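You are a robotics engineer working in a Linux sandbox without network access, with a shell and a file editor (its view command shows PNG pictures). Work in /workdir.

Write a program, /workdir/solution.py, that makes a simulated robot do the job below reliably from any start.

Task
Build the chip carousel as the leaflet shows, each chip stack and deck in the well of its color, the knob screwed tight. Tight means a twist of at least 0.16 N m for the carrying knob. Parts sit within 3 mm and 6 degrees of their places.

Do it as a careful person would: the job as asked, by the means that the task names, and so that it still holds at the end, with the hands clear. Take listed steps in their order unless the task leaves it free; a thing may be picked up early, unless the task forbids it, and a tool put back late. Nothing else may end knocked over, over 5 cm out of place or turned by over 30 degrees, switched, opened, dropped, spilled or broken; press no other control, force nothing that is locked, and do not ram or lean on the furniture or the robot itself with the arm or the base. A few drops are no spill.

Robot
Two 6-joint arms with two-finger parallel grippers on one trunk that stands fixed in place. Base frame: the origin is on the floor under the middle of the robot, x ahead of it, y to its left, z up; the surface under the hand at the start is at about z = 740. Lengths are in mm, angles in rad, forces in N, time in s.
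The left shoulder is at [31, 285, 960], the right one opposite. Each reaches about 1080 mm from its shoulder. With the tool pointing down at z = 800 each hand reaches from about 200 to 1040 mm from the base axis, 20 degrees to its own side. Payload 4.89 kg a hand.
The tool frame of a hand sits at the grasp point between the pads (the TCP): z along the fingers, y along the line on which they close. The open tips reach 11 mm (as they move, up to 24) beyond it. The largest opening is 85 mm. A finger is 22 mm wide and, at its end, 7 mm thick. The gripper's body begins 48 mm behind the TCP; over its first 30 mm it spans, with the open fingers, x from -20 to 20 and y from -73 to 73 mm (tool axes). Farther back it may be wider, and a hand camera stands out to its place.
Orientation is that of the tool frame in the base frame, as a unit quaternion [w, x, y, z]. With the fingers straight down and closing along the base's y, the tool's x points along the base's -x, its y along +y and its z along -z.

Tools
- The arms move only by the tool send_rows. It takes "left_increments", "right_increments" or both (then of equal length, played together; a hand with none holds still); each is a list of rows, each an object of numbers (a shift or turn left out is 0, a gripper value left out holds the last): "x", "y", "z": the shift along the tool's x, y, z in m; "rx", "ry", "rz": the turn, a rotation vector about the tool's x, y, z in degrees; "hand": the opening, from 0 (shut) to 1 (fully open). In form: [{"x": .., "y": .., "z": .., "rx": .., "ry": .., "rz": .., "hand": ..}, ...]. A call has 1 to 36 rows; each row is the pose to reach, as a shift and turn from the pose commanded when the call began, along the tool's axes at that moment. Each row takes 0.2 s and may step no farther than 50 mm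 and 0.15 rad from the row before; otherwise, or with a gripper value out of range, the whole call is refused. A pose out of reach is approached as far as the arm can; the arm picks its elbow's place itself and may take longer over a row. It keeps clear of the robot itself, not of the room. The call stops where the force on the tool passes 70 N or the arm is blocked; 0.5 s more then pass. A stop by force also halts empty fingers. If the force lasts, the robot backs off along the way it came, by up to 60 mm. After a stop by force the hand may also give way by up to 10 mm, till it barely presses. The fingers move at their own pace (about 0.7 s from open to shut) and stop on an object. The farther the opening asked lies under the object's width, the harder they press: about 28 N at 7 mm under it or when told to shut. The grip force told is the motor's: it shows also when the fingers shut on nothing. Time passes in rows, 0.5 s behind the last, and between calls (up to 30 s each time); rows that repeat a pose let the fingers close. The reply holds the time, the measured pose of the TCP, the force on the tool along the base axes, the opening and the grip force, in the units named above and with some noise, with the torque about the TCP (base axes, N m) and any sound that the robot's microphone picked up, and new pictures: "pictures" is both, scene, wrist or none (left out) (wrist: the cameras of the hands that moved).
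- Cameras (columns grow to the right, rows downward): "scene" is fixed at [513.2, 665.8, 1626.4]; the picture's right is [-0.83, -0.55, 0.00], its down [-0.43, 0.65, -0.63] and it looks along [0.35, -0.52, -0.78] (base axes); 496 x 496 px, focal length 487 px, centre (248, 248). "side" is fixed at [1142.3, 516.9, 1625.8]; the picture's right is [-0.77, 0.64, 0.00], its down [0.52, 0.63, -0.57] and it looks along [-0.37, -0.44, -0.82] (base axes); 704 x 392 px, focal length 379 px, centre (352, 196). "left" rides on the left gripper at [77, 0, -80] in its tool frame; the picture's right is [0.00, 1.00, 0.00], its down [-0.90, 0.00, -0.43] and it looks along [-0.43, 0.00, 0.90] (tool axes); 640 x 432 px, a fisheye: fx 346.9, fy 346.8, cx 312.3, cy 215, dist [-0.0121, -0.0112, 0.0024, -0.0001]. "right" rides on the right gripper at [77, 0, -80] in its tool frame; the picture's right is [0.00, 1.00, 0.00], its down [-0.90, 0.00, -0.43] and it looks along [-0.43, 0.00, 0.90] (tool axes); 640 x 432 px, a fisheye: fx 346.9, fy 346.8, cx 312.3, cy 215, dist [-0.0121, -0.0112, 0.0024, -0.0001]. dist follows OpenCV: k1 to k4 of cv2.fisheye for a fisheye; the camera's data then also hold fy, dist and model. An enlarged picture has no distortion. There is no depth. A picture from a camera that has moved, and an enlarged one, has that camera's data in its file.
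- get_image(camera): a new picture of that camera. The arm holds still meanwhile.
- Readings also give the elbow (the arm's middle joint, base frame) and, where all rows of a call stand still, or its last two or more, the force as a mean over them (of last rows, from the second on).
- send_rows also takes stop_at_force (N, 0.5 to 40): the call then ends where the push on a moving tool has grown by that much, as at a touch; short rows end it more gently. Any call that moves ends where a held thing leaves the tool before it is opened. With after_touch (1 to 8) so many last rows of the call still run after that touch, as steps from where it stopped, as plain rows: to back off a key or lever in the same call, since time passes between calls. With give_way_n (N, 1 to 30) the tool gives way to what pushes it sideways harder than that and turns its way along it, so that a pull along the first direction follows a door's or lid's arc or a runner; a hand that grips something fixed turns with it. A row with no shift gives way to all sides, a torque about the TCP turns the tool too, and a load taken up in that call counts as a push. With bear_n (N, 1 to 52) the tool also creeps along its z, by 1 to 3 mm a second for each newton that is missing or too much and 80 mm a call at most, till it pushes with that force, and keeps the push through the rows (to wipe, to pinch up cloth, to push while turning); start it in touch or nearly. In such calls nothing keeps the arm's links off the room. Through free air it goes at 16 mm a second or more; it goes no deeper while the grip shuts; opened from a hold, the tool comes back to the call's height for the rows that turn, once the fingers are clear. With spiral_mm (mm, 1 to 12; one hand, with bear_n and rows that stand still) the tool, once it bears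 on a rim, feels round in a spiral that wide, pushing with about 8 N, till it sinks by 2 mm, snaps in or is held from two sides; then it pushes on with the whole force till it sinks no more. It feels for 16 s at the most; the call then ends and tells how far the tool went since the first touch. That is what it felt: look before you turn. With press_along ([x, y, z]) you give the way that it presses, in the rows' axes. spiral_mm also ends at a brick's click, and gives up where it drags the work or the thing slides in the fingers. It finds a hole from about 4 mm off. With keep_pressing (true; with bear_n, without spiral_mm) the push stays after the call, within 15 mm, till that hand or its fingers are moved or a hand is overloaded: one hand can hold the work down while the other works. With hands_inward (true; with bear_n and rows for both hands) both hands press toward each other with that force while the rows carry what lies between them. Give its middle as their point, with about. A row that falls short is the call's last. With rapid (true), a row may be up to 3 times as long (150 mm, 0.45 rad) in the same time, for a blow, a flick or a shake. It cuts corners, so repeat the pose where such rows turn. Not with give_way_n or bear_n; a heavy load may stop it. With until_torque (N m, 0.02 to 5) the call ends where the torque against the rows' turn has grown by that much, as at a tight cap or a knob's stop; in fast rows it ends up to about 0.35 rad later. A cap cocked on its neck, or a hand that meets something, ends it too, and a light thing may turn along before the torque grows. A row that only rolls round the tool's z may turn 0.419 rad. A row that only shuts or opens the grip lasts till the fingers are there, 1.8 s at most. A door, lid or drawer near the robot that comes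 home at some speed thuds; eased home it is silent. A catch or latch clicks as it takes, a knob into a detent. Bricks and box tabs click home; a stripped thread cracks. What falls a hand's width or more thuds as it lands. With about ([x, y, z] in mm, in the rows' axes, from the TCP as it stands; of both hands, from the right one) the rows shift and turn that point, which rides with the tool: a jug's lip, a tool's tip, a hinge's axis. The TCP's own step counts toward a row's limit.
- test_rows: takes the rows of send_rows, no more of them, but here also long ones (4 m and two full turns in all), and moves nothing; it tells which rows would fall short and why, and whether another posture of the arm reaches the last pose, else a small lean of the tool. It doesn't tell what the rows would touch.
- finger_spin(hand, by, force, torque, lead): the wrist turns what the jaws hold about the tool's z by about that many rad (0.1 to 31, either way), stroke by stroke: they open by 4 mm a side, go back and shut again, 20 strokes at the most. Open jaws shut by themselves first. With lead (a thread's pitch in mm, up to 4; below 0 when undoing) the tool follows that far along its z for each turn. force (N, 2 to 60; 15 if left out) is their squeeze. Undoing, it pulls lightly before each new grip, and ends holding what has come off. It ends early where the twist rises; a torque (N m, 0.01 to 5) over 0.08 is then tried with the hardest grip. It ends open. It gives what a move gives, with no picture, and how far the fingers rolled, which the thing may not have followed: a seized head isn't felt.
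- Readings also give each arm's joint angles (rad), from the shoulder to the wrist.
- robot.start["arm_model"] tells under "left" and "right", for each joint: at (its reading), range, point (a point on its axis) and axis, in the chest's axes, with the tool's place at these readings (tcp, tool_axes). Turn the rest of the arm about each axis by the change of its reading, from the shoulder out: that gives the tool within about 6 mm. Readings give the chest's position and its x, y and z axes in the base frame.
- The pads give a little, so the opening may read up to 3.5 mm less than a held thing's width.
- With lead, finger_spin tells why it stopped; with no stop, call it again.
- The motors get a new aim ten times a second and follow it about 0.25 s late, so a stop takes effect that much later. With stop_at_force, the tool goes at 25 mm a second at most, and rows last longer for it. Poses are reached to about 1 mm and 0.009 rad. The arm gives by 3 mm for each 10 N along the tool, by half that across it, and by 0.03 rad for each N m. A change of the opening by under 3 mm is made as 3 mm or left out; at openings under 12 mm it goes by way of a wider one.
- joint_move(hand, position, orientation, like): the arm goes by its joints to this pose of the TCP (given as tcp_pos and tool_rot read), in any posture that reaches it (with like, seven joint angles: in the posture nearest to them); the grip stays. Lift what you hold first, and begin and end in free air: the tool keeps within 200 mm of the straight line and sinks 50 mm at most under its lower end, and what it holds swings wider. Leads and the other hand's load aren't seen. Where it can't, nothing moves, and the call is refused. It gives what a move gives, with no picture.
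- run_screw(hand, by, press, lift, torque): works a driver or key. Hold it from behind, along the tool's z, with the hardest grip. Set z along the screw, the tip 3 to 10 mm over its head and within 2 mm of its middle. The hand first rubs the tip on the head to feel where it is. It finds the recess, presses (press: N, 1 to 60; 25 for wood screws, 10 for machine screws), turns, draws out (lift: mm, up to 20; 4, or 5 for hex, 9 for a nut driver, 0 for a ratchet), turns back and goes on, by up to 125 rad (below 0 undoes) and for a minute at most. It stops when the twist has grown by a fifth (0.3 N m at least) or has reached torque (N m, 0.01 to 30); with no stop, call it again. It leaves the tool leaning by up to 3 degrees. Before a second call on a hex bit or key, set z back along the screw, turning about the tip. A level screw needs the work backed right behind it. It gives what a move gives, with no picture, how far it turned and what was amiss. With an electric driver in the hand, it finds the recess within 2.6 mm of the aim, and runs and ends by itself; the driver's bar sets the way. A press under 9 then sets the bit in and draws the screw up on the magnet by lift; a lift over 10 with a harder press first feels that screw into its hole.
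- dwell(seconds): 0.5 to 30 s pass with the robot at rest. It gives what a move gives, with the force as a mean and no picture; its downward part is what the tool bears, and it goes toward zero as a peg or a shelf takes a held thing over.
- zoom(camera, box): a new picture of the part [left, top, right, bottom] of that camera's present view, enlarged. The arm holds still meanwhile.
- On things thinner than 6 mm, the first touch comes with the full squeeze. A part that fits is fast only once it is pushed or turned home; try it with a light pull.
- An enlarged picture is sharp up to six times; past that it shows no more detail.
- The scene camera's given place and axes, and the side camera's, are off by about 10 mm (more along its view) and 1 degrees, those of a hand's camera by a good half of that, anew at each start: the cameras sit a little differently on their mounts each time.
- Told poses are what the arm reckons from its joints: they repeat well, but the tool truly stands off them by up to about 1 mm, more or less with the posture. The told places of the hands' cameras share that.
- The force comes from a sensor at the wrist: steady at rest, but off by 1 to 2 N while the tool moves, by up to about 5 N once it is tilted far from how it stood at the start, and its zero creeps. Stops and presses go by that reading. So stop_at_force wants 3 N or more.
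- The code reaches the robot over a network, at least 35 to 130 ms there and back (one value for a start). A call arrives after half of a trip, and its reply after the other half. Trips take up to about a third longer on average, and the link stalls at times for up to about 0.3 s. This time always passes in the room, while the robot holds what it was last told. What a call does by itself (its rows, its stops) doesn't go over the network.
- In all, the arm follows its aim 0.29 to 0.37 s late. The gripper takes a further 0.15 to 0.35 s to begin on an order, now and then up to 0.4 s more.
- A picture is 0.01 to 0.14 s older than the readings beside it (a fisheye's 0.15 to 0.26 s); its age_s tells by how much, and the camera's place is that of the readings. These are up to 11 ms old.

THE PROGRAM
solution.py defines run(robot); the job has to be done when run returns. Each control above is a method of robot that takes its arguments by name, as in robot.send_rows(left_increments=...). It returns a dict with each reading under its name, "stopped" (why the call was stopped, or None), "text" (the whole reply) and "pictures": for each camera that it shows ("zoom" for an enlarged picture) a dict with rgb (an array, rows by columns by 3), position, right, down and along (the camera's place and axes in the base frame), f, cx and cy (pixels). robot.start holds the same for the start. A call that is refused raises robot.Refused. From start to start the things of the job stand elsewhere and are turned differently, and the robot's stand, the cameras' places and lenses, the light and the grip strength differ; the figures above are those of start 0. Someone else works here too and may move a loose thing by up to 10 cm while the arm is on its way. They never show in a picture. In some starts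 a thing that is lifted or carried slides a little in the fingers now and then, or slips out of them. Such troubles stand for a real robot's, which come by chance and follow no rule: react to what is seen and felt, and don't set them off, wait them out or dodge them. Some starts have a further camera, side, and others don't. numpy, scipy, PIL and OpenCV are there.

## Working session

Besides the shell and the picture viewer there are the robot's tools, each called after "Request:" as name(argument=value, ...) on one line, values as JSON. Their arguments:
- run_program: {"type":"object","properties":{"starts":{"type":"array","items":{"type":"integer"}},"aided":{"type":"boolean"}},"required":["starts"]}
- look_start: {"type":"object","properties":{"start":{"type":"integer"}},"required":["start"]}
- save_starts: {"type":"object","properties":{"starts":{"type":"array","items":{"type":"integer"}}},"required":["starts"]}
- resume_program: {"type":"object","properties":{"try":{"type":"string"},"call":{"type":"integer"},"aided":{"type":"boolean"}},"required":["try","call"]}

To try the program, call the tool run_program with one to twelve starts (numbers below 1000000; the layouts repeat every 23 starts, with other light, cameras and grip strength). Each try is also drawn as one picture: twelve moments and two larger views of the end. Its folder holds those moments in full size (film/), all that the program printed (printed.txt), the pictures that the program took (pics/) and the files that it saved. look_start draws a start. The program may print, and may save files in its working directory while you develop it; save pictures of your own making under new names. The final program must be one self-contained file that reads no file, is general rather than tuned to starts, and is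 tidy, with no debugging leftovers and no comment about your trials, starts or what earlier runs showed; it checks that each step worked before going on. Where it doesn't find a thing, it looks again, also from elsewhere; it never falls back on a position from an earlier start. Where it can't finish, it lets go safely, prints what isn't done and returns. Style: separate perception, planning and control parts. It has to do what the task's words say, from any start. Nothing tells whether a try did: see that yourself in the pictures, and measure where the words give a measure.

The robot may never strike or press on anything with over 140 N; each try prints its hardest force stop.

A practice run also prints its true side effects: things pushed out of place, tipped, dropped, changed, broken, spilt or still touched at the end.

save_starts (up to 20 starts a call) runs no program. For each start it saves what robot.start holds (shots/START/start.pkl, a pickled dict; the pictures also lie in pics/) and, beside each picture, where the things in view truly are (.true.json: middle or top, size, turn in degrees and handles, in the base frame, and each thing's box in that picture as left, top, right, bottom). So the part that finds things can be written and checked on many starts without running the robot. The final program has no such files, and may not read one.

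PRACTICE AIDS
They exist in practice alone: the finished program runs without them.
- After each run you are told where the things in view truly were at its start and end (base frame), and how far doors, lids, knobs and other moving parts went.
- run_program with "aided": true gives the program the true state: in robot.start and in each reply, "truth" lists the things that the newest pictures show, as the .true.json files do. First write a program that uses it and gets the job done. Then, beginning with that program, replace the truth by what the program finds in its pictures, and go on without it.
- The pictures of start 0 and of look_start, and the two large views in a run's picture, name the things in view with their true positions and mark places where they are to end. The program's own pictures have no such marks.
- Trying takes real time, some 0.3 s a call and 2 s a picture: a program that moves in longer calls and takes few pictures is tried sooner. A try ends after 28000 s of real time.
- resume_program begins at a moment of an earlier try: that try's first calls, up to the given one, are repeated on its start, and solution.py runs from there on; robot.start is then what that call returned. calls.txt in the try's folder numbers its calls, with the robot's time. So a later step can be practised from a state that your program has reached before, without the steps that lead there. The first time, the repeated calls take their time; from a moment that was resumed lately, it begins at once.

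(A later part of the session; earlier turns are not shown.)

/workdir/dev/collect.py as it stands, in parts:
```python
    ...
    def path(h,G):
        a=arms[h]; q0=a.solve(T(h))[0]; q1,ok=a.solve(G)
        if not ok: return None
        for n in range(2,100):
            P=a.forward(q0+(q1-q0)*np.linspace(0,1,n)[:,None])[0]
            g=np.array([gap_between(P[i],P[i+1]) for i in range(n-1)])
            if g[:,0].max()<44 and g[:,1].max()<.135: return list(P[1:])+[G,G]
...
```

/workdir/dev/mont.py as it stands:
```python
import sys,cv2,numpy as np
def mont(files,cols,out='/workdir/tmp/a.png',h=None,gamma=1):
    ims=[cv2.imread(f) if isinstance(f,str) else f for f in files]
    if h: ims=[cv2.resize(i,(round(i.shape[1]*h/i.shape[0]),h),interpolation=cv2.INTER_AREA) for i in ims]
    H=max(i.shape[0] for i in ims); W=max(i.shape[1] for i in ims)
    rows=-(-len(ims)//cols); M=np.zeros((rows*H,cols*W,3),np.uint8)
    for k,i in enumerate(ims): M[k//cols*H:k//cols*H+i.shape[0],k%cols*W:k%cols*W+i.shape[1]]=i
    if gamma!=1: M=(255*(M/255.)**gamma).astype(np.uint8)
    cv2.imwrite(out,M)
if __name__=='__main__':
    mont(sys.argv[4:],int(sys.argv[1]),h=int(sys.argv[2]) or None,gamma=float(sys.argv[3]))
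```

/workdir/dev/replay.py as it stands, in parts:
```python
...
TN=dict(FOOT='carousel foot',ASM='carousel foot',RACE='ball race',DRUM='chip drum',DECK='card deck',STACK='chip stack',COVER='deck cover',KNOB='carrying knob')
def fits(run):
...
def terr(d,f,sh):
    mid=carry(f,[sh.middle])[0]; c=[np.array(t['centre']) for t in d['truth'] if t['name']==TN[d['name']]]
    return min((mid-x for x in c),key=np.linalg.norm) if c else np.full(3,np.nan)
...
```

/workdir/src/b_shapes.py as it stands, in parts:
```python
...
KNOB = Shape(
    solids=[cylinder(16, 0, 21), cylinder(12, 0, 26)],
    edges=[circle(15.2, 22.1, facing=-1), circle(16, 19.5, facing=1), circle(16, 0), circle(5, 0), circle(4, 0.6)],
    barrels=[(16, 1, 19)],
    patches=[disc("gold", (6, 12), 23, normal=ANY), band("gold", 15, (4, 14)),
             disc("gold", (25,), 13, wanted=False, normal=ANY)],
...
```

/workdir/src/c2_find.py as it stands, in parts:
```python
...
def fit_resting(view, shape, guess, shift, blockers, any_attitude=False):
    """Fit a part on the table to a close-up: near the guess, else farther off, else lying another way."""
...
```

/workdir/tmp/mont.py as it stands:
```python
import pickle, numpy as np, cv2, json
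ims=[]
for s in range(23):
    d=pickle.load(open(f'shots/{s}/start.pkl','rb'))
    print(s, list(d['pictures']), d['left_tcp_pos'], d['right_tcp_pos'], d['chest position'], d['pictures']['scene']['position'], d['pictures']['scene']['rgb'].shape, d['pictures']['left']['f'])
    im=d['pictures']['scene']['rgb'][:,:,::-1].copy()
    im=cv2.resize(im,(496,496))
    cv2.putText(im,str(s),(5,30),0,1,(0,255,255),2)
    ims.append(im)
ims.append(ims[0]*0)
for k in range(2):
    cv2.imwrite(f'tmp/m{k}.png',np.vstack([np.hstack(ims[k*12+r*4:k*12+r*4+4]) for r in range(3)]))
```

```bash
cd /workdir; for s in 23 24 25 26 27 28 29 30; do echo "== $s"; cat runs/018_start$s/printed.txt | head -30; done
```

```text
== 23
INJECT ball race after 5 rows at [657.8 135.5 903.2]
ball race: dropped
INJECT yellow stack after 6 rows at [749.2 -96.1 824.8]
yellow stack: dropped
INJECT black stack after 4 rows at [811.5 -83.  945.3]
black stack: dropped
INJECT knob after 5 rows at [953.4 123.5 803.5]
knob: dropped
INJECT carousel [-18.8 -33.2   0. ] knob
knob: it slipped out of the fingers
The carousel is built and its knob is tight.
calls 681 cpu 98
== 24
INJECT ball race after 4 rows at [608.1 204.6 898.9]
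ball race: dropped
drum: the knob isn't where it was
INJECT red deck after 5 rows at [686.5 -18.1 931.9]
red deck: dropped
INJECT carousel [-29.3  81.8   0. ] red stack
red stack: the carousel isn't where it was
INJECT red stack after 5 rows at [647.  248.1 835. ]
red stack: dropped
black stack: the right arm fell short of its goal (None)
black stack: something lies in the way on the table
INJECT black stack after 5 rows at [ 573.2 -227.   890.6]
black stack: dropped
black stack: something lies in the way on the table
black stack: something lies in the way on the table
black stack: something lies in the way on the table
black stack: something lies in the way on the table
black stack: something lies in the way on the table
black stack: something lies in the way on the table
black stack: something lies in the way on the table
black stack: something lies in the way on the table
black stack: something lies in the way on the table
black stack: something lies in the way on the table
black stack: something lies in the way on the table
black stack: something lies in the way on the table
black stack: something lies in the way on the table
black stack: something lies in the way on the table
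INJECT knob after 5 rows at [745.9 176.7 807.3]
knob: dropped
knob: it fell off the thread
== 25
drum: the left arm fell short of its goal (None)
INJECT red deck after 3 rows at [ 520.5 -210.1  917.6]
red deck: dropped
red deck: it slipped out of the fingers
INJECT blue deck after 5 rows at [ 882.5 -264.7  837.9]
blue deck: dropped
blue deck: it slipped out of the fingers
INJECT carousel [-13.7 -31.2   0. ] green stack
green stack: the carousel isn't where it was
INJECT cover after 7 rows at [686.   75.4 911.9]
cover: dropped
cover: it slipped out of the fingers
INJECT knob after 7 rows at [557.2 109.5 900.5]
knob: dropped
The carousel is built and its knob is tight.
calls 717 cpu 108
== 26
INJECT red deck after 7 rows at [746.  166.  965.4]
red deck: dropped
INJECT yellow stack after 4 rows at [867.  209.4 930.4]
yellow stack: dropped
INJECT carousel [-63.2 -57.4   0. ] black stack
black stack: the carousel isn't where it was
INJECT knob after 6 rows at [793.7 177.7 913.5]
knob: dropped
The carousel is built and its knob is tight.
calls 655 cpu 104
== 27
INJECT green stack after 4 rows at [716.8 422.9 900.1]
green stack: dropped
INJECT blue stack after 7 rows at [683.4 173.9 954.6]
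blue stack: dropped
INJECT knob after 5 rows at [ 693.5 -167.8  807.2]
knob: dropped
INJECT carousel [-21.9 -74.1   0. ] knob
knob: the carousel isn't where it was
Stopped: the carousel isn't to be seen
Not done: knob
calls 611 cpu 92
== 28
drum: the hand has no room to set it down as it holds it
drum: the hand has no room to set it down as it holds it
drum: the hand has no room to set it down as it holds it
drum: the hand has no room to set it down as it holds it
drum: the hand has no room to set it down as it holds it
drum: the hand has no room to set it down as it holds it
drum: the hand has no room to set it down as it holds it
drum: the hand has no room to set it down as it holds it
drum: the hand has no room to set it down as it holds it
drum: the hand has no room to set it down as it holds it
Stopped: found no way to set in the drum
Not done: drum, blue deck, red deck, white stack, red stack, blue stack, green stack, yellow stack, black stack, cover, knob
calls 332 cpu 60
== 29
INJECT carousel [-68.3   4.    0. ] red deck
red deck: the carousel isn't where it was
INJECT blue stack after 6 rows at [711.  -54.  824.7]
blue stack: dropped
INJECT red stack after 5 rows at [837.3 -74.4 814.6]
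red stack: dropped
INJECT white stack after 4 rows at [618.7  59.4 911.1]
white stack: dropped
INJECT knob after 6 rows at [761.3 116.2 914.8]
knob: dropped
The carousel is built and its knob is tight.
calls 621 cpu 96
== 30
INJECT blue deck after 6 rows at [700.4 -61.6 954.4]
blue deck: dropped
blue deck: the red stack isn't where it was
knob: the knob isn't where it was
INJECT knob after 5 rows at [ 849.  -164.3  802.4]
knob: dropped
INJECT carousel [ -8.1 -61.2   0. ] knob
knob: the carousel isn't where it was
Stopped: the carousel isn't to be seen
Not done: knob
calls 614 cpu 89
```

```bash
cd /workdir; grep -n -B22 -A3 "slipped" runs/018_start25/trace.txt | cut -c1-200 | grep -v GLANCE | head -90
```

```text
150-FIND red deck
151-  139 t303.8 l send_r n5  at[ 506.  -210.7  915.9] w69.2 F[ 0.4 -0.1  0.7] T[1. 7. 1.] 
152-  IDENTIFY red deck 1 (array([ 518.6, -234.5,  785.4]), array([0., 0., 1.]))
153-  FIT#26 find DECK s0.00 c0 at[ 518.6 -234.5  785.4] d[0. 0. 0.] r[0. 0. 0.] ERR[-0.4  0.5  0.4] tilt0/0.0
154-INSPECT red deck
155-  141 t305.7 l send_r n3  at[ 503.9 -235.   926.1] w69.2 F[-0.4  0.7 -0.1] T[-11.  -5.  -1.] 
156-  FIT#27 rest:inspect DECK s0.94 c156 at[ 518.7 -234.7  785.1] d[ 0.1 -0.2 -0.3] r[ 0.   0.  -0.2] ERR[-0.3  0.3  0.1] tilt0/0.0
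157-NEXT_TRANSFER red deck   
158-   -> left final=True cost0.6 w58.6 g(0, 0, 31) tilt0/0 to[492.7 -21.3 819.6] 0.1s
159-PICK left red deck left
160-  143 t308.8 l send_r n1  at[ 504.  -234.9  926.2] w74.4 F[-0.4  0.6 -0.2] T[-11.  -4.  -1.] 
161-  144 t315.5 l send_r n29  at[ 519.1 -234.4  885.7] w74.4 F[-0.6 -0.3  0.1] T[ 3. -8.  1.] 
164-  FIT#28 rest:measure DECK s0.85 c155 at[ 520.  -234.3  785.1] d[1.3 0.4 0. ] r[0.  0.  0.1] ERR[1.  0.7 0.1] tilt0/0.0
165-  147 t317.6 l send_r n3  at[ 519.1 -234.4  885.6] w74.4 F[-0.5 -0.1  0.1] T[ 0. -7.  1.] 
166-  148 t322.0 l send_r n18 {'stop_at_force': 4.0} at[ 520.1 -234.8  823.2] w74.0 F[-0.1  0.1  0. ] T[-3. -1.  1.] 
167-  FIT#29 rest:measure DECK s0.94 c155 at[ 520.  -234.3  784.5] d[-0.   0.  -0.6] r[0.  0.  0.1] ERR[ 1.   0.7 -0.5] tilt0/0.0
168-  150 t323.9 l send_r n4 {'stop_at_force': 4.0} at[ 520.6 -234.   821.1] w74.0 F[0.  0.5 0.3] T[-9.  0.  1.] 
169-  151 t325.3 l send_r n1  at[ 520.6 -234.   821.3] w59.2 F[-0.1  0.5  0.8] T[-6.  0.  0.] 
170-  152 t326.4 l send_r n1  at[ 520.6 -234.   821.3] w59.2 F[0.1 0.5 0.7] T[-6.  2.  1.] 
171-  153 t328.0 l send_r n8  at[ 520.2 -233.7  875.3] w50.4 F[-0.1  0.  -0.4] T[-1.  1. -1.] stopped in row 6 (left hand): the held thing left the tool
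172:!! pick it slipped out of the fingers
173-BACK_OFF
174-  154 t330.6 l send_r n9  at[ 520.3 -233.8  925.3] w50.4 F[ 0.3  0.4 -1. ] T[-6.  5. -2.] 
175-FIND red deck
--
235-FIND blue deck
236-  198 t423.3 r send_r n4  at[ 868.6 -269.9  916.7] w69.2 F[ 0.3  0.  -0.4] T[1. 3. 0.] 
237-  IDENTIFY blue deck 1 (array([ 882.2, -264.9,  785.4]), array([0., 0., 1.]))
238-  FIT#42 find DECK s0.00 c0 at[ 882.2 -264.9  785.4] d[0. 0. 0.] r[0. 0. 0.] ERR[-0.8 -0.9  0.4] tilt0/0.0
239-INSPECT blue deck
240-  200 t425.0 r send_r n3  at[ 869.1 -269.   925.5] w69.2 F[ 0.2 -0.6 -1.4] T[9. 0. 1.] 
241-  FIT#43 rest:inspect DECK s0.94 c159 at[ 882.3 -264.6  785.1] d[ 0.1  0.3 -0.3] r[ 0.   0.  -0.3] ERR[-0.7 -0.6  0.1] tilt0/0.0
242-NEXT_TRANSFER blue deck   
243-   -> right final=True cost1.9 w58.6 g(0, 0, 31) tilt0/0 to[517.5 -74.3 819. ] 0.1s
244-PICK right blue deck right
245-  202 t428.3 r send_r n1  at[ 869.1 -269.   925.5] w74.0 F[ 0.4 -0.6 -1.2] T[9. 3. 2.] 
246-  203 t434.6 r send_r n27  at[ 882.1 -265.   886.1] w74.0 F[-1.3 -0.1 -0.1] T[  0. -18.   2.] 
249-  FIT#44 rest:measure DECK s0.91 c155 at[ 882.8 -265.1  785. ] d[ 0.5 -0.6 -0.1] r[0. 0. 0.] ERR[-0.2 -1.1 -0. ] tilt0/0.0
250-  206 t436.7 r send_r n3  at[ 882.9 -265.6  885.2] w74.0 F[-0.8  0.6 -0.3] T[ -9. -11.   1.] 
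251-  207 t441.1 r send_r n18 {'stop_at_force': 4.0} at[ 883.3 -264.9  823.8] w74.0 F[-0.4  0.  -1.4] T[ 0. -7.  2.] 
252-  FIT#45 rest:measure DECK s0.89 c155 at[ 882.8 -265.2  784.6] d[ 0.  -0.1 -0.4] r[ 0.   0.  -0.1] ERR[-0.2 -1.2 -0.4] tilt0/0.0
253-  209 t443.1 r send_r n4 {'stop_at_force': 4.0} at[ 882.7 -264.5  820.8] w74.0 F[ 0.2  0.1 -0.1] T[-1.  2.  2.] 
254-  210 t444.7 r send_r n1  at[ 882.6 -264.4  820.9] w59.2 F[-0.2 -0.3  0.5] T[-1. -5.  1.] 
255-  211 t445.8 r send_r n1  at[ 882.6 -264.4  820.9] w59.2 F[-0.3 -0.5  0.4] T[ 3. -7.  1.] 
256-  212 t447.5 r send_r n8  at[ 882.7 -264.5  876.9] w50.0 F[-0.8 -0.3 -0.3] T[  5. -11.   0.] stopped in row 6 (right hand): the held thing left the tool
257:!! pick it slipped out of the fingers
258-BACK_OFF
259-  213 t450.1 r send_r n9  at[ 882.8 -264.7  926.8] w50.0 F[ 0.   0.1 -0.7] T[-1.  0.  1.] 
260-FIND blue deck
--
704-BACK_OFF
705-  574 t1197.8 l send_r n9  at[686.2  75.2 982.9] w42.0 F[ 0.9 -0.8 -0.3] T[ 9. 12. -1.] 
706-FIND cover
707-  575 t1199.5 l send_r n4  at[672.1  80.3 916.8] w42.0 F[ 0.3 -0.4  0.2] T[5. 5. 2.] 
708-  IDENTIFY cover 1 (array([739.5, 134.8, 739.7]), array([0., 0., 1.]))
709-  FIT#134 find COVER s0.00 c0 at[739.6 134.8 747.7] d[0. 0. 0.] r[0. 0. 0.] ERR[-0.4 -0.2 -0.3] tilt0/0.0
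710-INSPECT cover
711-  577 t1201.6 l send_r n5  at[726.1 141.2 898.6] w42.0 F[ 0.1  0.2 -0.2] T[-3.  1.  0.] 
712-  FIT#135 rest:inspect COVER s0.92 c310 at[740.1 135.1 747.4] d[ 0.6  0.2 -0.3] r[0. 0. 0.] ERR[ 0.1  0.1 -0.6] tilt0/0.0
713-NEXT_TRANSFER cover   
714-   -> left final=True cost0.4 w32 g(0, 0, 10) tilt0/0 to[505.2 -48.1 867.4] 1.0s
715-PICK left cover left
716-  579 t1204.4 l send_r n1  at[726.  141.1 898.7] w47.2 F[ 0.2 -0.2 -0.1] T[1. 3. 1.] 
717-  580 t1206.8 l send_r n8  at[740.4 135.2 818.5] w47.2 F[ 1.6 -0.4 -0.3] T[ 5. 24.  2.] 
718-  FIT#136 rest:measure COVER s0.92 c283 at[740.1 135.  747.3] d[-0.1 -0.1 -0.1] r[0. 0. 0.] ERR[ 0.1  0.  -0.7] tilt0/0.0
719-  583 t1208.7 l send_r n3  at[739.4 134.6 818.4] w47.2 F[ 1.  -0.4 -0.5] T[ 5. 16.  0.] 
720-  584 t1212.3 l send_r n14 {'stop_at_force': 4.0} at[740.2 134.8 771. ] w47.2 F[ 0.2 -0.5  0.5] T[6. 4. 2.] 
721-  FIT#137 rest:measure COVER s0.90 c254 at[740.  135.1 747.5] d[-0.1  0.1  0.1] r[0. 0. 0.] ERR[ 0.   0.1 -0.5] tilt0/0.0
722-  586 t1214.2 l send_r n4 {'stop_at_force': 4.0} at[740.1 135.7 768.3] w47.2 F[0.8 0.1 0.4] T[-2. 12.  2.] 
723-  587 t1216.3 l send_r n1  at[740.1 135.7 768.3] w31.2 F[ 0.4 -0.1  0.8] T[ 5. 14.  3.] 
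724-  588 t1217.4 l send_r n1  at[740.1 135.8 768.3] w31.2 F[0.4 0.1 0.2] T[-3.  6.  3.] 
725-  589 t1219.2 l send_r n7  at[740.  135.5 818.4] w22.8 F[ 0.7  0.  -0.6] T[ 0. 11. -1.] stopped in row 7 (left hand): the held thing left the tool
726:!! pick it slipped out of the fingers
727-BACK_OFF
728-  590 t1221.8 l send_r n9  at[739.8 135.5 868.4] w23.2 F[ 0.5  0.  -0.5] T[-1.  8.  0.] 
729-FIND cover
```

```bash
cd /workdir; cat tmp/t11.py; for s in 23 24 25 26 27 29 30; do echo "== $s"; awk '/INJECT knob/{f=1} f' runs/018_start$s/trace.txt | grep -E "^   ->|IDENTIFY|SCREW|!!" | cut -c1-170 | head -14; done
```

```text
exec(open('/workdir/dev/data.py').read())
import json
def layout(n):
    st=pickle.load(open(f'/workdir/shots/{n}/start.pkl','rb')); T={}
    for f in glob.glob(f'/workdir/shots/{n}/**/*.true.json',recursive=True):
        j=json.load(open(f)); j=j if isinstance(j,list) else j.get('things',j)
        for t in j: T[t['name'],tuple(t['centre'])]=t
    return st,list(T.values())
if __name__=='__main__':
    print(len(hand_points(55)))
    for n in range(23):
        st,T=layout(n); print(n,len(T),[t['centre'][:2] for t in T if t['name'] in('leaflet','carousel foot')],end=' | ')
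== 23
!! pick dropped
  IDENTIFY knob 1 (array([928. , 123.2, 740. ]), array([0., 0., 1.]))
   -> left final=False cost5.5 w32 g(0, 0, 14) tilt13/0 to[788.8 299.8 756. ] 2.9s
   -> left final=False cost2.6 w32 g(0, 0, 13) tilt45/45 to[713.8 284.8 740. ] 0.6s
   -> left final=True cost0.0 w32 g(0, 0, 14) tilt0/0 to[805.5  99.5 885.1] 0.1s
!! set_in it slipped out of the fingers
  IDENTIFY knob 1 (array([724.4, 192.3, 739.8]), array([0., 0., 1.]))
   -> left final=False cost2.1 w32 g(0, 0, 14) tilt20/20 to[698.8 269.8 740. ] 2.4s
   -> left final=True cost0.4 w32 g(0, 0, 14) tilt0/0 to[805.3  99.8 885.5] 0.1s
SCREW left  
== 24
!! pick dropped
  IDENTIFY knob 1 (array([763.4, 162.3, 756. ]), array([0.1, 1. , 0. ]))
   -> left final=False cost4.6 w32 g(0, 0, 13) tilt16/10 to[796.5 233.8 756. ] 3.0s
   -> left final=False cost2.3 w32 g(0, 0, 13) tilt45/45 to[706.5 248.8 740. ] 0.3s
   -> left final=True cost0.1 w32 g(0, 0, 13) tilt0/0 to[705.6  49.7 884.7] 0.1s
SCREW left  
!! screw it fell off the thread
!! set_in it fell off the thread
!! find there is no place from which to see it
!! find there is no place from which to see it
!! find there is no place from which to see it
!! find there is no place from which to see it
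!! find there is no place from which to see it
!! find there is no place from which to see it
== 25
!! set_in dropped
  IDENTIFY knob 1 None
  IDENTIFY knob 2 None
  IDENTIFY knob 3 None
  IDENTIFY knob 8 (array([471.2, 365.9, 756. ]), array([-0.8,  0.6,  0. ]))
   -> left final=False cost2.3 w32 g(0, 0, 13) tilt40/50 to[483.4 170.6 740. ] 0.7s
   -> left final=True cost0.1 w32 g(0, 0, 13) tilt0/0 to[505.3 -48.3 885. ] 0.2s
SCREW left  
== 26
!! set_in dropped
  IDENTIFY knob 1 None
  IDENTIFY knob 2 None
  IDENTIFY knob 3 None
  IDENTIFY knob 8 (array([968.6, 423.1, 756.1]), array([0.9, 0.4, 0. ]))
   -> left final=False cost1.0 w32 g(0, 0, 13) tilt10/10 to[884.9 336.5 740. ] 0.7s
   -> left final=True cost0.1 w32 g(0, 0, 13) tilt0/0 to[737.4 207.  885.7] 0.1s
SCREW left  
== 27
!! pick dropped
  IDENTIFY knob 1 (array([ 689.2, -172.4,  739.9]), array([0., 0., 1.]))
   -> left final=True cost0.1 w32 g(0, 0, 13) tilt0/0 to[755.5 199.8 886. ] 0.2s
!! set_in the carousel isn't where it was
  IDENTIFY carousel 1 None
  IDENTIFY carousel 2 None
  IDENTIFY carousel 3 None
  IDENTIFY carousel 1 None
  IDENTIFY carousel 2 None
  IDENTIFY carousel 3 None
  IDENTIFY carousel 8 None
  IDENTIFY carousel 7 None
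== 29
!! set_in dropped
  IDENTIFY knob 1 (array([811.5,  94.4, 756. ]), array([ 0.9, -0.5,  0. ]))
   -> left final=False cost2.0 w32 g(0, 0, 13) tilt20/20 to[706.3 -48.9 740. ] 2.1s
   -> left final=True cost0.1 w32 g(0, 0, 13) tilt0/0 to[706.  150.9 885.3] 0.2s
SCREW left  
== 30
!! pick dropped
  IDENTIFY knob 1 (array([ 842.4, -160.8,  739.9]), array([0., 0., 1.]))
   -> right final=True cost1.9 w32 g(0, 0, 14) tilt0/0 to[805.9  51.3 885.6] 0.1s
!! set_in the carousel isn't where it was
  IDENTIFY carousel 1 None
  IDENTIFY carousel 2 None
  IDENTIFY carousel 3 None
  IDENTIFY carousel 1 None
  IDENTIFY carousel 2 None
  IDENTIFY carousel 3 None
  IDENTIFY carousel 8 None
  IDENTIFY carousel 7 None
```

```bash
cd /workdir; awk '/INJECT knob/{f=1} f' runs/018_start24/trace.txt | grep -v GLANCE | cut -c1-330 | tail -62 | head -50
```

```text
SET_IN left 
  1126 t2051.4 l send_r n12  at[703.8  49.3 953.4] w29.6 F[ 0.1  0.  -0.5] T[-2.  2. -1.] 
  FIT#236 rest:measure ASM s0.70 c859 at[705.3  49.9 817.8] d[-0.3  0.2  0.5] r[ 0.   0.  -0.2] ERR[ 0.3 -0.1 -0.2] tilt0/0.0
  FIT#237 held:measure_hold KNOB s0.85 c47 at[703.   48.6 934.7] d[-0.8 -0.7  1. ] r[ 0.7  2.4 -0. ] ERR[ 1.  -1.4  3.7] tilt180/2.3
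  1129 t2053.5 l send_r n3  at[706.2  50.5 952.9] w29.6 F[-0.2  0.2 -0.4] T[-4. -4. -2.] 
  1130 t2055.2 l send_r n5 {'stop_at_force': 4.0} at[705.8  51.4 939.6] w29.6 F[-0.5  0.3 -0.3] T[-5. -7. -1.] 
  FIT#238 rest:measure ASM s0.69 c852 at[705.2  49.8 817.7] d[-0.1 -0.2 -0.1] r[ 0.  0. -0.] ERR[ 0.2 -0.2 -0.3] tilt0/0.0
  FIT#239 held:measure_hold KNOB s0.81 c47 at[705.7  50.5 921. ] d[-0.   0.   0.1] r[ 0.1 -0.1 -0. ] ERR[ 0.7 -1.5  4. ] tilt177/0.4
  1133 t2057.2 l send_r n3  at[705.4  50.5 935.9] w29.6 F[-0.4  0.2 -0.2] T[-4. -4. -1.] 
SCREW left  
  1134 t2059.8 l send_r n23 {'stop_at_force': 4.0} at[705.3  50.4 931.3] w29.6 F[-0.2  0.1  1.3] T[-5. -4. -1.] stopped in row 10 (left hand): TOUCH
  1135 t2081.8 l finger n0 {'hand': 'left', 'by': 31, 'torque': 0.25, 'lead': 1.25} at[703.7  50.2 928.5] w0.0 F[0.  0.1 1.1] T[-3.  2. -2.] the grip shut on nothing
    TEXT heard: thud | fingers rolled: 2.793 | strokes: 2 | stopped: the grip shut on nothing
!! screw it fell off the thread
!! set_in it fell off the thread
BACK_OFF
  1136 t2084.3 l send_r n9  at[703.5  50.3 978.5] w0.0 F[-0.5  0.2  0.8] T[-5. -6. -2.] 
FIND knob
  1137 t2086.1 l send_r n5  at[ 690.4   49.7 1048.9] w0.0 F[0.  0.5 0.7] T[-10.   0.  -4.] 
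  FIT#240 rest:measure ASM s0.70 c1230 at[704.8  50.  817.6] d[-0.4  0.2 -0. ] r[ 0.   0.  -0.1] ERR[-0.2  0.  -0.4] tilt0/0.0
  FIT#241 seat:is_seated KNOB s0.36 c77 at[704.5  50.1 897.2] d[-0.6 -0.1 -1. ] r[-0.2  0.6  0. ] ERR[-146.5   30.1  144.2] tilt180/0.7
!! find there is no place from which to see it
BACK_OFF
  1140 t2089.8 l send_r n9  at[ 690.4   49.6 1099.1] w0.0 F[-0.1  0.5  0.3] T[-9. -2. -3.] 
FIND knob
  1141 t2091.3 l send_r n4  at[ 689.9   50.5 1049.8] w0.0 F[-0.4  0.2  0.7] T[-5. -5.  1.] 
  FIT#242 rest:measure ASM s0.70 c1233 at[704.5  50.1 817.6] d[-0.3  0.1 -0.1] r[0. 0. 0.] ERR[-0.5  0.1 -0.4] tilt0/0.0
  FIT#243 seat:is_seated KNOB s0.33 c79 at[704.4  49.9 897.3] d[-0.4 -0.3 -0.8] r[0.5 2.2 0. ] ERR[-146.6   29.9  144.3] tilt180/2.3
!! find there is no place from which to see it
BACK_OFF
  1144 t2095.0 l send_r n9  at[ 690.    50.4 1099.4] w0.0 F[-0.5  0.4  0.7] T[-7. -6. -3.] 
FIND knob
  1145 t2096.5 l send_r n4  at[ 690.2   50.4 1049.5] w0.0 F[-0.3  0.   1.1] T[-2. -4.  0.] 
  FIT#244 rest:measure ASM s0.70 c1231 at[704.6  50.1 817.7] d[0.  0.1 0.1] r[0. 0. 0.] ERR[-0.4  0.1 -0.3] tilt0/0.0
  FIT#245 seat:is_seated KNOB s0.35 c78 at[704.5  50.  897.2] d[-0.3 -0.3 -0.9] r[0.9 2.5 0. ] ERR[-146.5   30.   144.2] tilt180/2.6
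!! find there is no place from which to see it
BACK_OFF
  1148 t2100.2 l send_r n9  at[ 690.3   50.2 1099.5] w0.0 F[-0.1  0.1  0.4] T[-3. -2. -3.] 
FIND knob
  1149 t2101.7 l send_r n4  at[ 690.3   50.4 1049.3] w0.0 F[-0.1  0.1  0.8] T[-4. -1. -2.] 
  FIT#246 rest:measure ASM s0.70 c1233 at[705.   50.3 817.6] d[ 0.5  0.1 -0. ] r[0. 0. 0.] ERR[ 0.   0.3 -0.4] tilt0/0.0
  FIT#247 seat:is_seated KNOB s0.36 c76 at[704.5  50.2 897.4] d[-0.7 -0.2 -0.7] r[0.7 0.2 0. ] ERR[-146.5   30.2  144.4] tilt180/0.7
!! find there is no place from which to see it
BACK_OFF
  1152 t2105.4 l send_r n9  at[ 689.8   50.1 1099.9] w0.0 F[-0.7  0.1  0.6] T[-3. -8. -3.] 
FIND knob
  1153 t2106.9 l send_r n4  at[ 690.    50.4 1049.3] w0.0 F[-0.1  0.2  1. ] T[-5. -2.  1.] 
  FIT#248 rest:measure ASM s0.70 c1232 at[704.7  50.  817.6] d[-0.3 -0.2  0. ] r[ 0.  0. -0.] ERR[-0.3  0.  -0.4] tilt0/0.0
  FIT#249 seat:is_seated KNOB s0.31 c70 at[704.3  49.6 896.6] d[-0.7 -0.5 -1.5] r[ 2.  -0.5 -0. ] ERR[-146.7   29.6  143.6] tilt180/2.1
!! find there is no place from which to see it
```

```bash
cd /workdir; awk '/INJECT knob/{f=1} f' runs/018_start24/trace.txt | grep -E "FIT#|->|IDENT|^[A-Z]" | cut -c1-200 | head -36
```

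```text
INJECT knob [745.9 176.7 807.3]
BACK_OFF
FIND knob
  IDENTIFY knob 1 (array([763.4, 162.3, 756. ]), array([0.1, 1. , 0. ]))
  FIT#224 find KNOB s0.00 c0 at[765.  175.2 755.7] d[0. 0. 0.] r[0. 0. 0.] ERR[-4.   2.2 -0.3] tilt85/90.0
INSPECT knob
  FIT#225 rest:inspect KNOB s0.55 c68 at[761.7 174.4 756.6] d[-3.3 -0.8  0.9] r[ 0.  -0.  86.6] ERR[-7.3  1.4  0.6] tilt85/90.0
NEXT_TRANSFER knob   
   -> left final=False cost4.6 w32 g(0, 0, 13) tilt16/10 to[796.5 233.8 756. ] 3.0s
PICK left knob left
  FIT#226 rest:measure KNOB s0.58 c68 at[761.  173.5 757.2] d[-0.7 -0.8  0.5] r[0.  0.  0.4] ERR[-8.   0.5  1.2] tilt85/90.0
  FIT#227 rest:measure KNOB s0.74 c65 at[763.7 172.9 755.8] d[ 2.7 -0.6 -1.3] r[-0.  -0.  -1.5] ERR[-5.3 -0.1 -0.2] tilt85/90.0
SET_DOWN left 
  FIT#228 held:measure_hold KNOB s0.84 c49 at[785.1 233.4 789.6] d[ 1.3 -0.8 -1.5] r[-0.1 -6.3 -0.4] ERR[-3.9 -0.6 -1.4] tilt83/96.5
NEXT_TRANSFER knob   
   -> left final=False cost2.3 w32 g(0, 0, 13) tilt45/45 to[706.5 248.8 740. ] 0.3s
PICK left knob left
  FIT#229 rest:measure KNOB s0.64 c75 at[779.  236.9 756.1] d[-4.5  3.1  0.4] r[-0.  0. -0.] ERR[-7.  -1.1  0.1] tilt85/90.0
  FIT#230 rest:measure KNOB s0.76 c53 at[775.6 236.8 756. ] d[-3.4 -0.  -0.1] r[0.  0.  0.4] ERR[-10.4  -1.2  -0. ] tilt85/90.0
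SET_DOWN left 
  FIT#231 held:measure_hold KNOB s0.83 c55 at[705.1 247.8 784. ] d[-1.3 -0.9 -4.5] r[-0.  -5.5  0.1] ERR[-0.9 -1.2  6. ] tilt175/5.5
  FIT#232 held:measure_hold KNOB s0.89 c54 at[706.4 249.3 788.4] d[0.1 0.1 0.1] r[ 0.3 -0.4  0.2] ERR[-0.6 -0.7  6.4] tilt179/0.4
  FIT#233 held:measure_hold KNOB s0.88 c56 at[705.6 249.3 787.4] d[ 0. -0.  0.] r[-0. -0. -0.] ERR[-0.4 -0.7  5.4] tilt179/0.3
NEXT_TRANSFER knob   
   -> left final=True cost0.1 w32 g(0, 0, 13) tilt0/0 to[705.6  49.7 884.7] 0.1s
PICK left knob left
  FIT#234 rest:measure KNOB s0.57 c77 at[708.3 249.  754.7] d[1.5 0.2 1.7] r[0. 0. 0.] ERR[2.3 0.  1.7] tilt180/0.0
  FIT#235 rest:measure KNOB s0.45 c76 at[707.8 248.4 755.6] d[-0.4 -0.6  0.9] r[0. 0. 0.] ERR[ 1.8 -0.6  2.6] tilt180/0.0
SET_IN left 
  FIT#236 rest:measure ASM s0.70 c859 at[705.3  49.9 817.8] d[-0.3  0.2  0.5] r[ 0.   0.  -0.2] ERR[ 0.3 -0.1 -0.2] tilt0/0.0
  FIT#237 held:measure_hold KNOB s0.85 c47 at[703.   48.6 934.7] d[-0.8 -0.7  1. ] r[ 0.7  2.4 -0. ] ERR[ 1.  -1.4  3.7] tilt180/2.3
  FIT#238 rest:measure ASM s0.69 c852 at[705.2  49.8 817.7] d[-0.1 -0.2 -0.1] r[ 0.  0. -0.] ERR[ 0.2 -0.2 -0.3] tilt0/0.0
  FIT#239 held:measure_hold KNOB s0.81 c47 at[705.7  50.5 921. ] d[-0.   0.   0.1] r[ 0.1 -0.1 -0. ] ERR[ 0.7 -1.5  4. ] tilt177/0.4
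SCREW left  
BACK_OFF
FIND knob
```

```bash
cd /workdir; R=runs/018_start24; python3 dev/mont.py 4 380 1 $R/fit224.jpg $R/fit225.jpg $R/fit226.jpg $R/fit227.jpg $R/fit228.jpg $R/fit229.jpg $R/fit230.jpg $R/fit232.jpg $R/fit234.jpg $R/fit235.jpg $R/fit237.jpg $R/fit239.jpg; cat dev/replay.py; cat tmp/t21.py
```

```text
exec(open('/workdir/dev/data.py').read())
NS=dict(FOOT=FOOT,RACE=RACE,DRUM=DRUM,DECK=DECK,STACK=STACK,COVER=COVER,KNOB=KNOB,LEAF=LEAFLET)
TN=dict(FOOT='carousel foot',ASM='carousel foot',RACE='ball race',DRUM='chip drum',DECK='card deck',STACK='chip stack',COVER='deck cover',KNOB='carrying knob')
def fits(run):
    out=[]
    for d in pickle.load(open(f'/workdir/runs/{run}/fits.pkl','rb')):
        def mk(d=d):
            m=Mount(); m.frame=d['mount']; A=d['tool'][:3,:3]@CAMERA_MOUNT[:3,:3]
            pic=dict(right=A[:,0],down=A[:,1],along=A[:,2],rgb=cv2.imdecode(d['jpg'],1),f=d['focus'][0],fy=d['focus'][1],cx=d['centre'][0]+.5,cy=d['centre'][1]+.5,dist=d['bend'],model='fisheye' if d['bend'] is not None else None)
            return View(pic,d['tool'][:3,3],d['opening'],m)
        d['view']=mk; d['shape']=lambda d=d: Assembly([(NS[n],a) for n,a in d['members']]) if d['name']=='ASM' else NS[d['name']]
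        d['bl']=[Solid(*b) for b in d['blockers']]; out.append(d)
    return {d['n']:d for d in out}
def terr(d,f,sh):
    mid=carry(f,[sh.middle])[0]; c=[np.array(t['centre']) for t in d['truth'] if t['name']==TN[d['name']]]
    return min((mid-x for x in c),key=np.linalg.norm) if c else np.full(3,np.nan)
def refit(d,free=None,show=False):
    v=d['view'](); sh=d['shape'](); f,s,c=fit_pose([v],sh,free or d['free'],d['bl'])
    print(f"#{d['n']} {d['who']} {d['name']} s{d['support']:.2f}->{s:.2f} c{c} err{terr(d,d['frame'],sh)}->{terr(d,f,sh)} tilt{np.degrees(np.arccos(np.clip(f[2,2],-1,1))):.1f}")
    return draw(v,[(sh,f)],bl=d['bl']) if show else f
if __name__=='__main__' and len(sys.argv)>1:
    ims=[]
    for a in sys.argv[1:]:
        run,ns=a.split(':'); F=fits(run)
        for n in (F if ns=='all' else map(int,ns.split(','))): ims.append(refit(F[n],show=True))
    mont(ims[:12],min(len(ims),3 if len(ims)<7 else 4),h=560 if len(ims)<7 else 420)
import sys; A=sys.argv[1:]; sys.argv=sys.argv[:1]
exec(open('/workdir/dev/replay.py').read())
import collections
R=collections.defaultdict(list); t0=time.process_time()
for run in sorted(glob.glob('/workdir/runs/013_*'))[::2]+sorted(glob.glob('/workdir/runs/012_*'))[:2]:
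    F=fits(os.path.basename(run))
    for d in F.values():
        if d['who'].split(':')[0] not in A[0].split(',') or (len(A)>1 and d['name'] not in A[1].split(',')): continue
        v=d['view'](); sh=d['shape']()
        if d['who'].startswith('held'): f,s,c=fit_held(v,sh,inverse(d['tool'])@d['guess'])
        elif d['who'].startswith('seat'): f,s,c=fit_seated(v,sh,d['guess'],d['bl'])
        else: f,s,c=fit_resting(v,sh,d['guess'],5.0 if 'inspect' in d['who'] else 3.0,d['bl'],'inspect' in d['who'])
        if c<20: continue
        e0,e1=terr(d,d['frame'],sh),terr(d,f,sh)
        R[d['who'],d['name']].append([d['support'],s,np.linalg.norm(e0),np.linalg.norm(e1)])
        if np.linalg.norm(e1)>np.linalg.norm(e0)+1 or gap_between(f,d['frame'])[0]>2 or (f[:3,2]@d['frame'][:3,2])<.998: print(run[-12:],d['n'],d['who'],d['name'],round(d['support'],2),round(s,2),c,e0,e1,np.degrees(gap_between(f,d['frame'])[1]).round(1))
for k,v in sorted(R.items()):
    v=np.array(v); print(*k,len(v),'sup',np.percentile(v[:,0],[0,50]),np.percentile(v[:,1],[0,50]),'err',np.percentile(v[:,2],[50,100]),np.percentile(v[:,3],[50,100]))
print(time.process_time()-t0)
```

View /workdir/tmp/a.png

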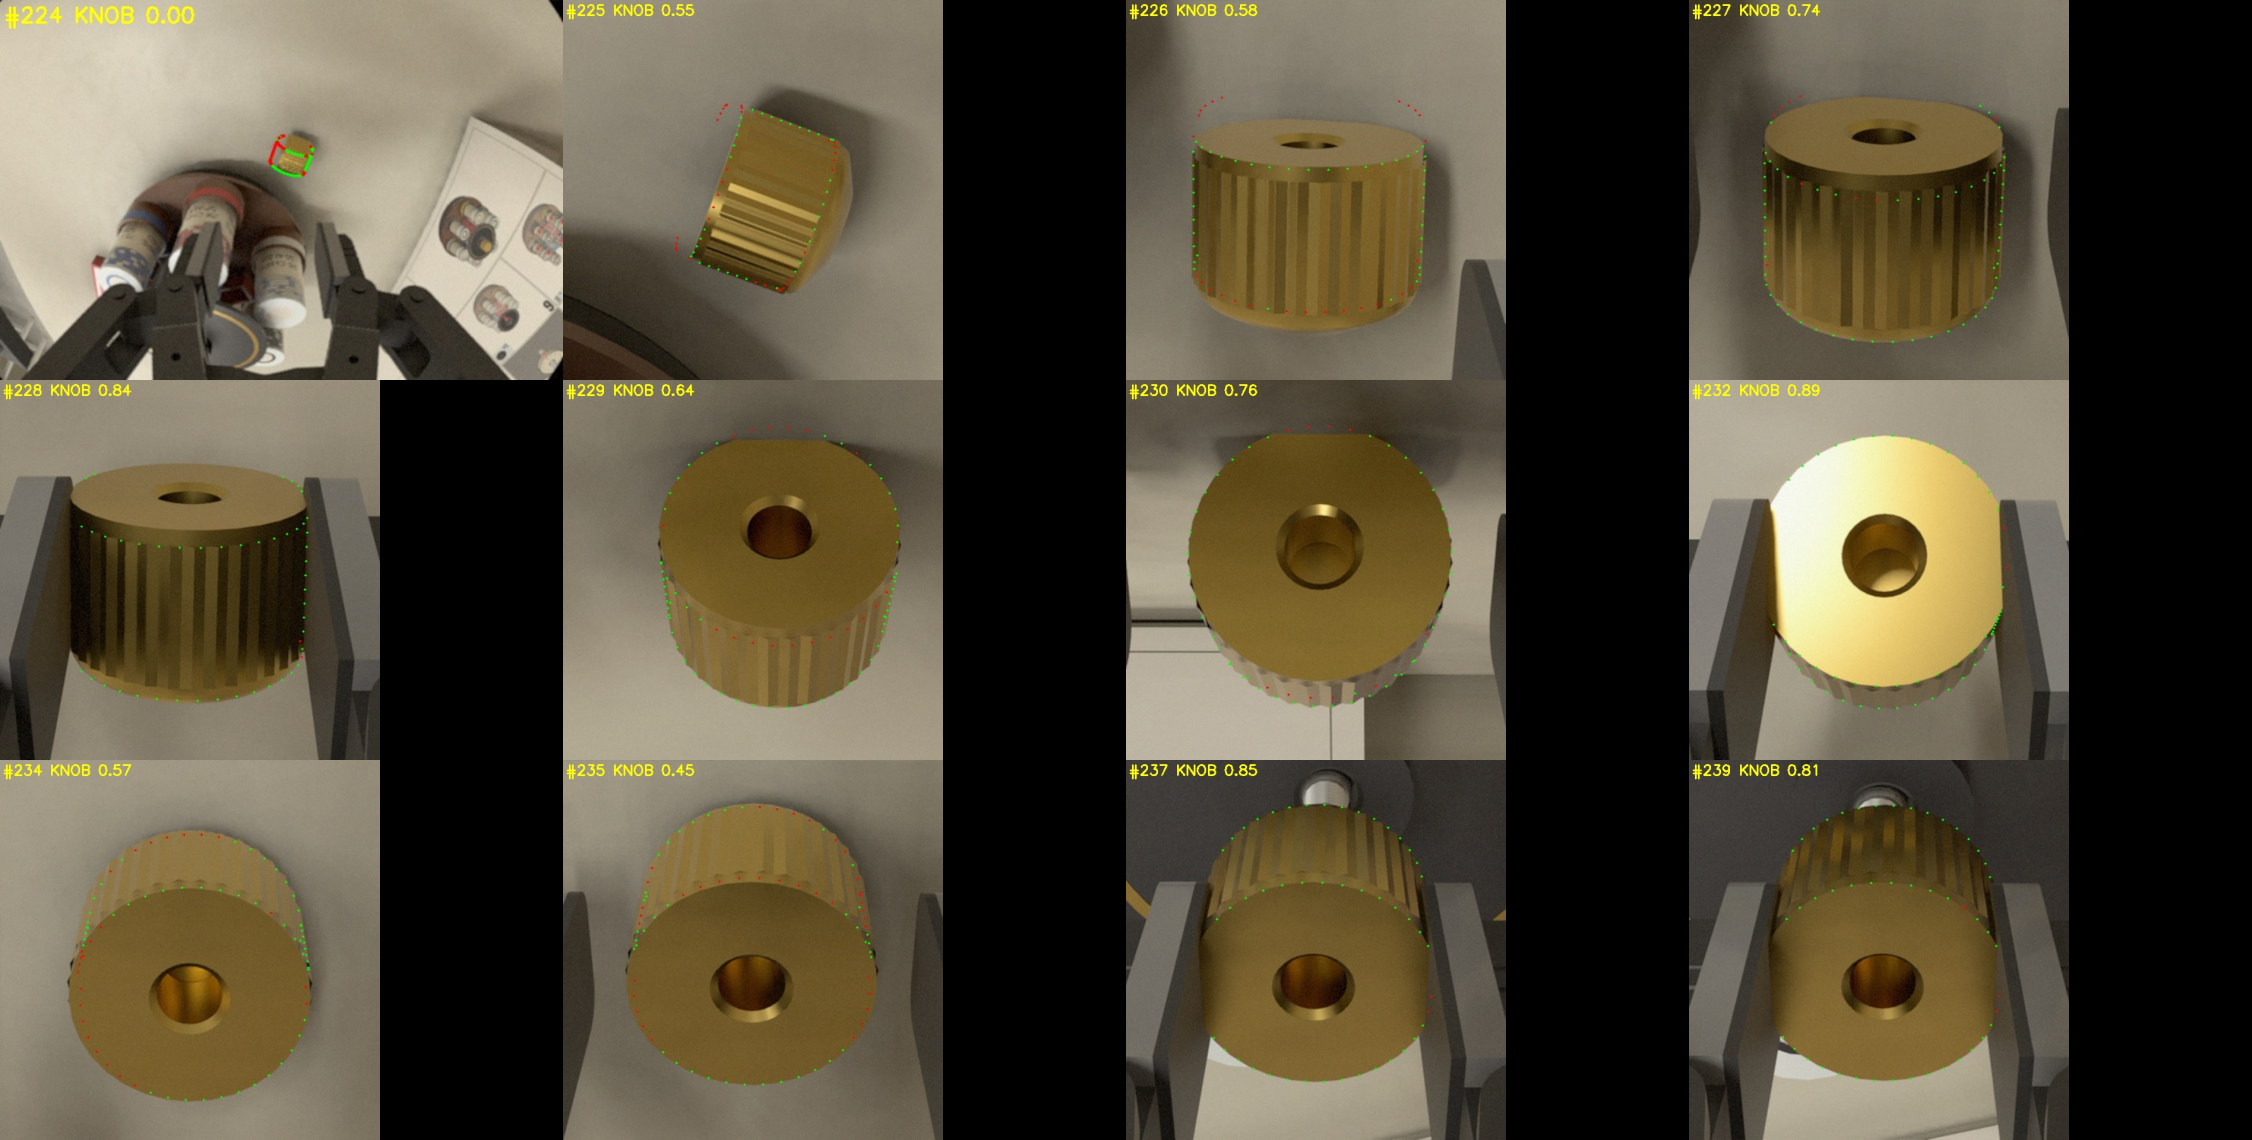

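```bash
cd /workdir; cat dev/data.py; cat > tmp/t33.py <<'EOF'
import sys; A=sys.argv[1:]; sys.argv=sys.argv[:1]
exec(open('/workdir/dev/replay.py').read())
# all knob resting fits: support of the best hypothesis of each attitude
for run in sorted(glob.glob('/workdir/runs/01[3-8]_*')):
    if not os.path.exists(run+'/fits.pkl'): continue
    for d in fits(os.path.basename(run)).values():
        if d['name']!='KNOB' or not d['who'].startswith('rest'): continue
        t=[t for t in d['truth'] or [] if t['name']==TN['KNOB']]
        tilt=t[0].get('tilt') if t else None
        if abs(d['frame'][2,2]-1)<.01 and not tilt and 'all' not in A: continue
        v=d['view'](); f,s,c=fit_resting(v,KNOB,d['guess'],3.0,d['bl'],True)
        print(run[-12:],d['n'],d['who'][5:],'tilt',tilt,'was',round(d['support'],2),d['frame'][:3,2].round(1),'now',round(s,2),f[:3,2].round(1),terr(d,f,KNOB).round(1), '<<<' if f[:3,2]@d['frame'][:3,2]<.9 else '')
EOF
python3 tmp/t33.py
```

```text
import pickle,glob,sys,os,time
sys.path.insert(0,'/workdir/dev')
from mont import mont
for f in sorted(glob.glob('/workdir/src/[a-d]*.py')): exec(compile(open(f).read(),f,'exec'))
np.set_printoptions(precision=2,suppress=True,linewidth=200)
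SH={'carousel foot':FOOT,'ball race':RACE,'chip drum':DRUM,'card deck':DECK,'chip stack':STACK,'deck cover':COVER,'carrying knob':KNOB}
def tframe(t):
    c=np.array(t['centre']); a=math.radians(t['yaw'])
    if t['name']=='chip stack':
        if t['tilt']<45: return pose(yawed(a),c)
        return pose(yawed(a)@turn([np.pi/2,0,0]),[*c[:2],759.4]) if 0 else pose(yawed(a+STACKYAW)@turn([0,np.pi/2,0]),[*c[:2],759.4])
    if t['name']=='card deck': return pose(yawed(a),[*c[:2],785.5])
    return pose(yawed(a),[*c[:2],740])
STACKYAW=np.pi/2
def load(run):
    d=pickle.load(open(run+'/log.pkl','rb')); M={'left':Mount(),'right':Mount()}; V={}
    for l in d['log']:
        if l[1]=='scene': continue
        v=View(l[2],l[3][:3,3],l[4] if l[0].startswith('fing') else 85,M[l[1]]); v.hand=l[1]; v.t=l[4] if len(l)>4 else None; V[l[0]]=v
    return V,M,d['truth']
def blockers(truth,t): return [s.moved(tframe(o)) for o in truth if o['name'] in SH and o['centre']!=t['centre'] for s in SH[o['name']].solids]
def draw(v,items,scale=1,gamma=.7,bl=(),past=False):
    im=cv2.resize((255*(v.rgb[:,:,::-1]/255.)**gamma).astype(np.uint8),None,fx=scale,fy=scale,interpolation=cv2.INTER_CUBIC)
    for sh,fr in items:
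        s=EdgeScan(v,sh,fr,1.5,bl).match(.4)
        ok=(np.abs(s.found)<.7+.35/s.mm)&(s.weight>.3)
        for u,o in zip((s.pixels+.5)*scale-.5,ok):
            cv2.circle(im,(int(round(u[0]*16)),int(round(u[1]*16))),14,(0,255,0) if o else (0,0,255),-1,cv2.LINE_AA,4)
    return im
def mdelta(m):
    D=inverse(CAMERA_MOUNT)@m.frame; return np.r_[D[:3,3],turn_vector(D[:3,:3])*1000]
RUNS=sorted(glob.glob('/workdir/runs/007_*'))
def loadcal(run):
    V,M,truth=load(run); mounts=pickle.load(open('/workdir/tmp/mounts.pkl','rb'))
    for h in M: M[h].frame=mounts[run,h]
    return V,M,truth

def allparts():
    return [Part('drum',DRUM),Part('foot',FOOT),Part('leaflet',LEAFLET),Part('cover',COVER)]+[Part(c+' deck',DECK,c) for c in SLOTS]+[Part(c+' stack',STACK,c) for c in('red','blue','green','yellow','black','white')]+[Part('race',RACE),Part('knob',KNOB)]
def leafframe(t): return pose(yawed(math.radians(t['yaw'])),[*t['centre'][:2],740])@pose(place=[0,-96.5,0])
def err(p,f,truth):
    c=[(np.linalg.norm(((leafframe(t) if p.shape is LEAFLET else tframe(t))[:3,3]-f[:3,3])),i) for i,t in enumerate(truth) if SH.get(t['name'],LEAFLET if t['name']=='leaflet' else None) is p.shape]
    return min(c) if c else (-1,-1)
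015_start109 123 inspect tilt 180 was 0.82 [ 0.  0. -1.] now 0.81 [ 0.  0. -1.] [-0.4  0.4  0.3] 
/016_start29 139 inspect tilt 167 was 0.5 [ 0.5 -0.9  0. ] now 0.53 [ 0.7 -0.7  0. ] [-0.4  0.2  1.9] 
/016_start29 141 inspect tilt 167 was 0.61 [-0.3  1.   0. ] now 0.63 [-0.3  1.   0. ] [-13.   26.2   1.6] 
/016_start30 135 inspect tilt 180 was 0.81 [ 0.  0. -1.] now 0.81 [ 0.  0. -1.] [-0.2  2.3  0.7] 
/016_start30 136 measure tilt 180 was 0.89 [ 0.  0. -1.] now 0.93 [ 0.  0. -1.] [-1.3  1.1 -0.6] 
/016_start30 137 measure tilt 180 was 0.96 [ 0.  0. -1.] now 0.96 [ 0.  0. -1.] [-1.4  1.3 -0.4] 
/016_start30 139 inspect tilt 180 was 0.76 [ 0.  0. -1.] now 0.73 [ 0.  0. -1.] [-0.7 -0.8  0.4] 
/016_start30 140 measure tilt 180 was 0.95 [ 0.  0. -1.] now 0.94 [ 0.  0. -1.] [-0.4  0.2 -0.5] 
/016_start30 141 measure tilt 180 was 0.94 [ 0.  0. -1.] now 0.95 [ 0.  0. -1.] [-0.6  0.5 -0.8] 
/016_start30 143 measure tilt 89 was 0.84 [-0.9  0.5  0. ] now 0.8 [-0.9  0.5  0. ] [ 1.7  1.2 -0.5] 
/016_start30 144 measure tilt 89 was 0.98 [-0.8  0.5  0. ] now 0.98 [-0.8  0.6  0. ] [-1.5  2.7 -0.2] 
/018_start23 134 inspect tilt 86 was 0.59 [1.  0.2 0. ] now 0.61 [1.  0.2 0. ] [4.7 1.2 0.3] 
/018_start23 135 measure tilt 86 was 0.79 [1.  0.1 0. ] now 0.77 [1.  0.1 0. ] [5.9 0.8 0.9] 
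/018_start23 136 measure tilt 86 was 0.75 [1.  0.1 0. ] now 0.81 [1.  0.1 0. ] [6.5 0.7 0.2] 
/018_start23 138 measure tilt 90 was 0.68 [-1.  0.  0.] now 0.79 [ 1. -0.  0.] [-1.3 -0.5 -0. ] <<<
/018_start23 139 measure tilt 90 was 0.89 [-1.  0.  0.] now 0.84 [-1.  0.  0.] [-9.6 -0.2 -0.2] 
/018_start23 143 measure tilt 180 was 0.49 [0. 0. 1.] now 0.82 [ 0.  0. -1.] [-0.7 -0.1  0.2] <<<
/018_start23 144 measure tilt 180 was 0.62 [0. 0. 1.] now 0.8 [ 0.  0. -1.] [-1.2  0.1  0.3] <<<
/018_start24 225 inspect tilt 85 was 0.55 [-1.   0.2  0. ] now 0.59 [-1.   0.2  0. ] [-7.3  1.4  0.6] 
/018_start24 226 measure tilt 85 was 0.58 [-1.   0.2  0. ] now 0.58 [-1.   0.2  0. ] [-8.   0.5  1.1] 
/018_start24 227 measure tilt 85 was 0.74 [-1.   0.2  0. ] now 0.71 [-1.   0.2  0. ] [-5.  -0.2 -0.6] 
/018_start24 229 measure tilt 85 was 0.64 [-1.  0.  0.] now 0.66 [-1. -0.  0.] [-6.9 -1.1  0. ] 
/018_start24 230 measure tilt 85 was 0.76 [-1. -0.  0.] now 0.76 [-1. -0.  0.] [-10.5  -1.2  -0. ] 
/018_start24 234 measure tilt 180 was 0.57 [0. 0. 1.] now 0.83 [ 0.  0. -1.] [-0.7 -0.4  0.5] <<<
/018_start24 235 measure tilt 180 was 0.45 [0. 0. 1.] now 0.82 [ 0.  0. -1.] [-1.1 -0.5  0.3] <<<
/018_start25 155 inspect tilt 85 was 0.75 [-0.6 -0.8  0. ] now 0.75 [-0.6 -0.8  0. ] [ 0.4 -0.9  0.1] 
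/018_start25 156 measure tilt 85 was 0.72 [-0.6 -0.8  0. ] now 0.75 [-0.6 -0.8  0. ] [ 0.  -0.2 -1.4] 
/018_start25 157 measure tilt 85 was 0.81 [-0.6 -0.8  0. ] now 0.82 [-0.6 -0.8  0. ] [-1.7 -2.1 -0.2] 
```

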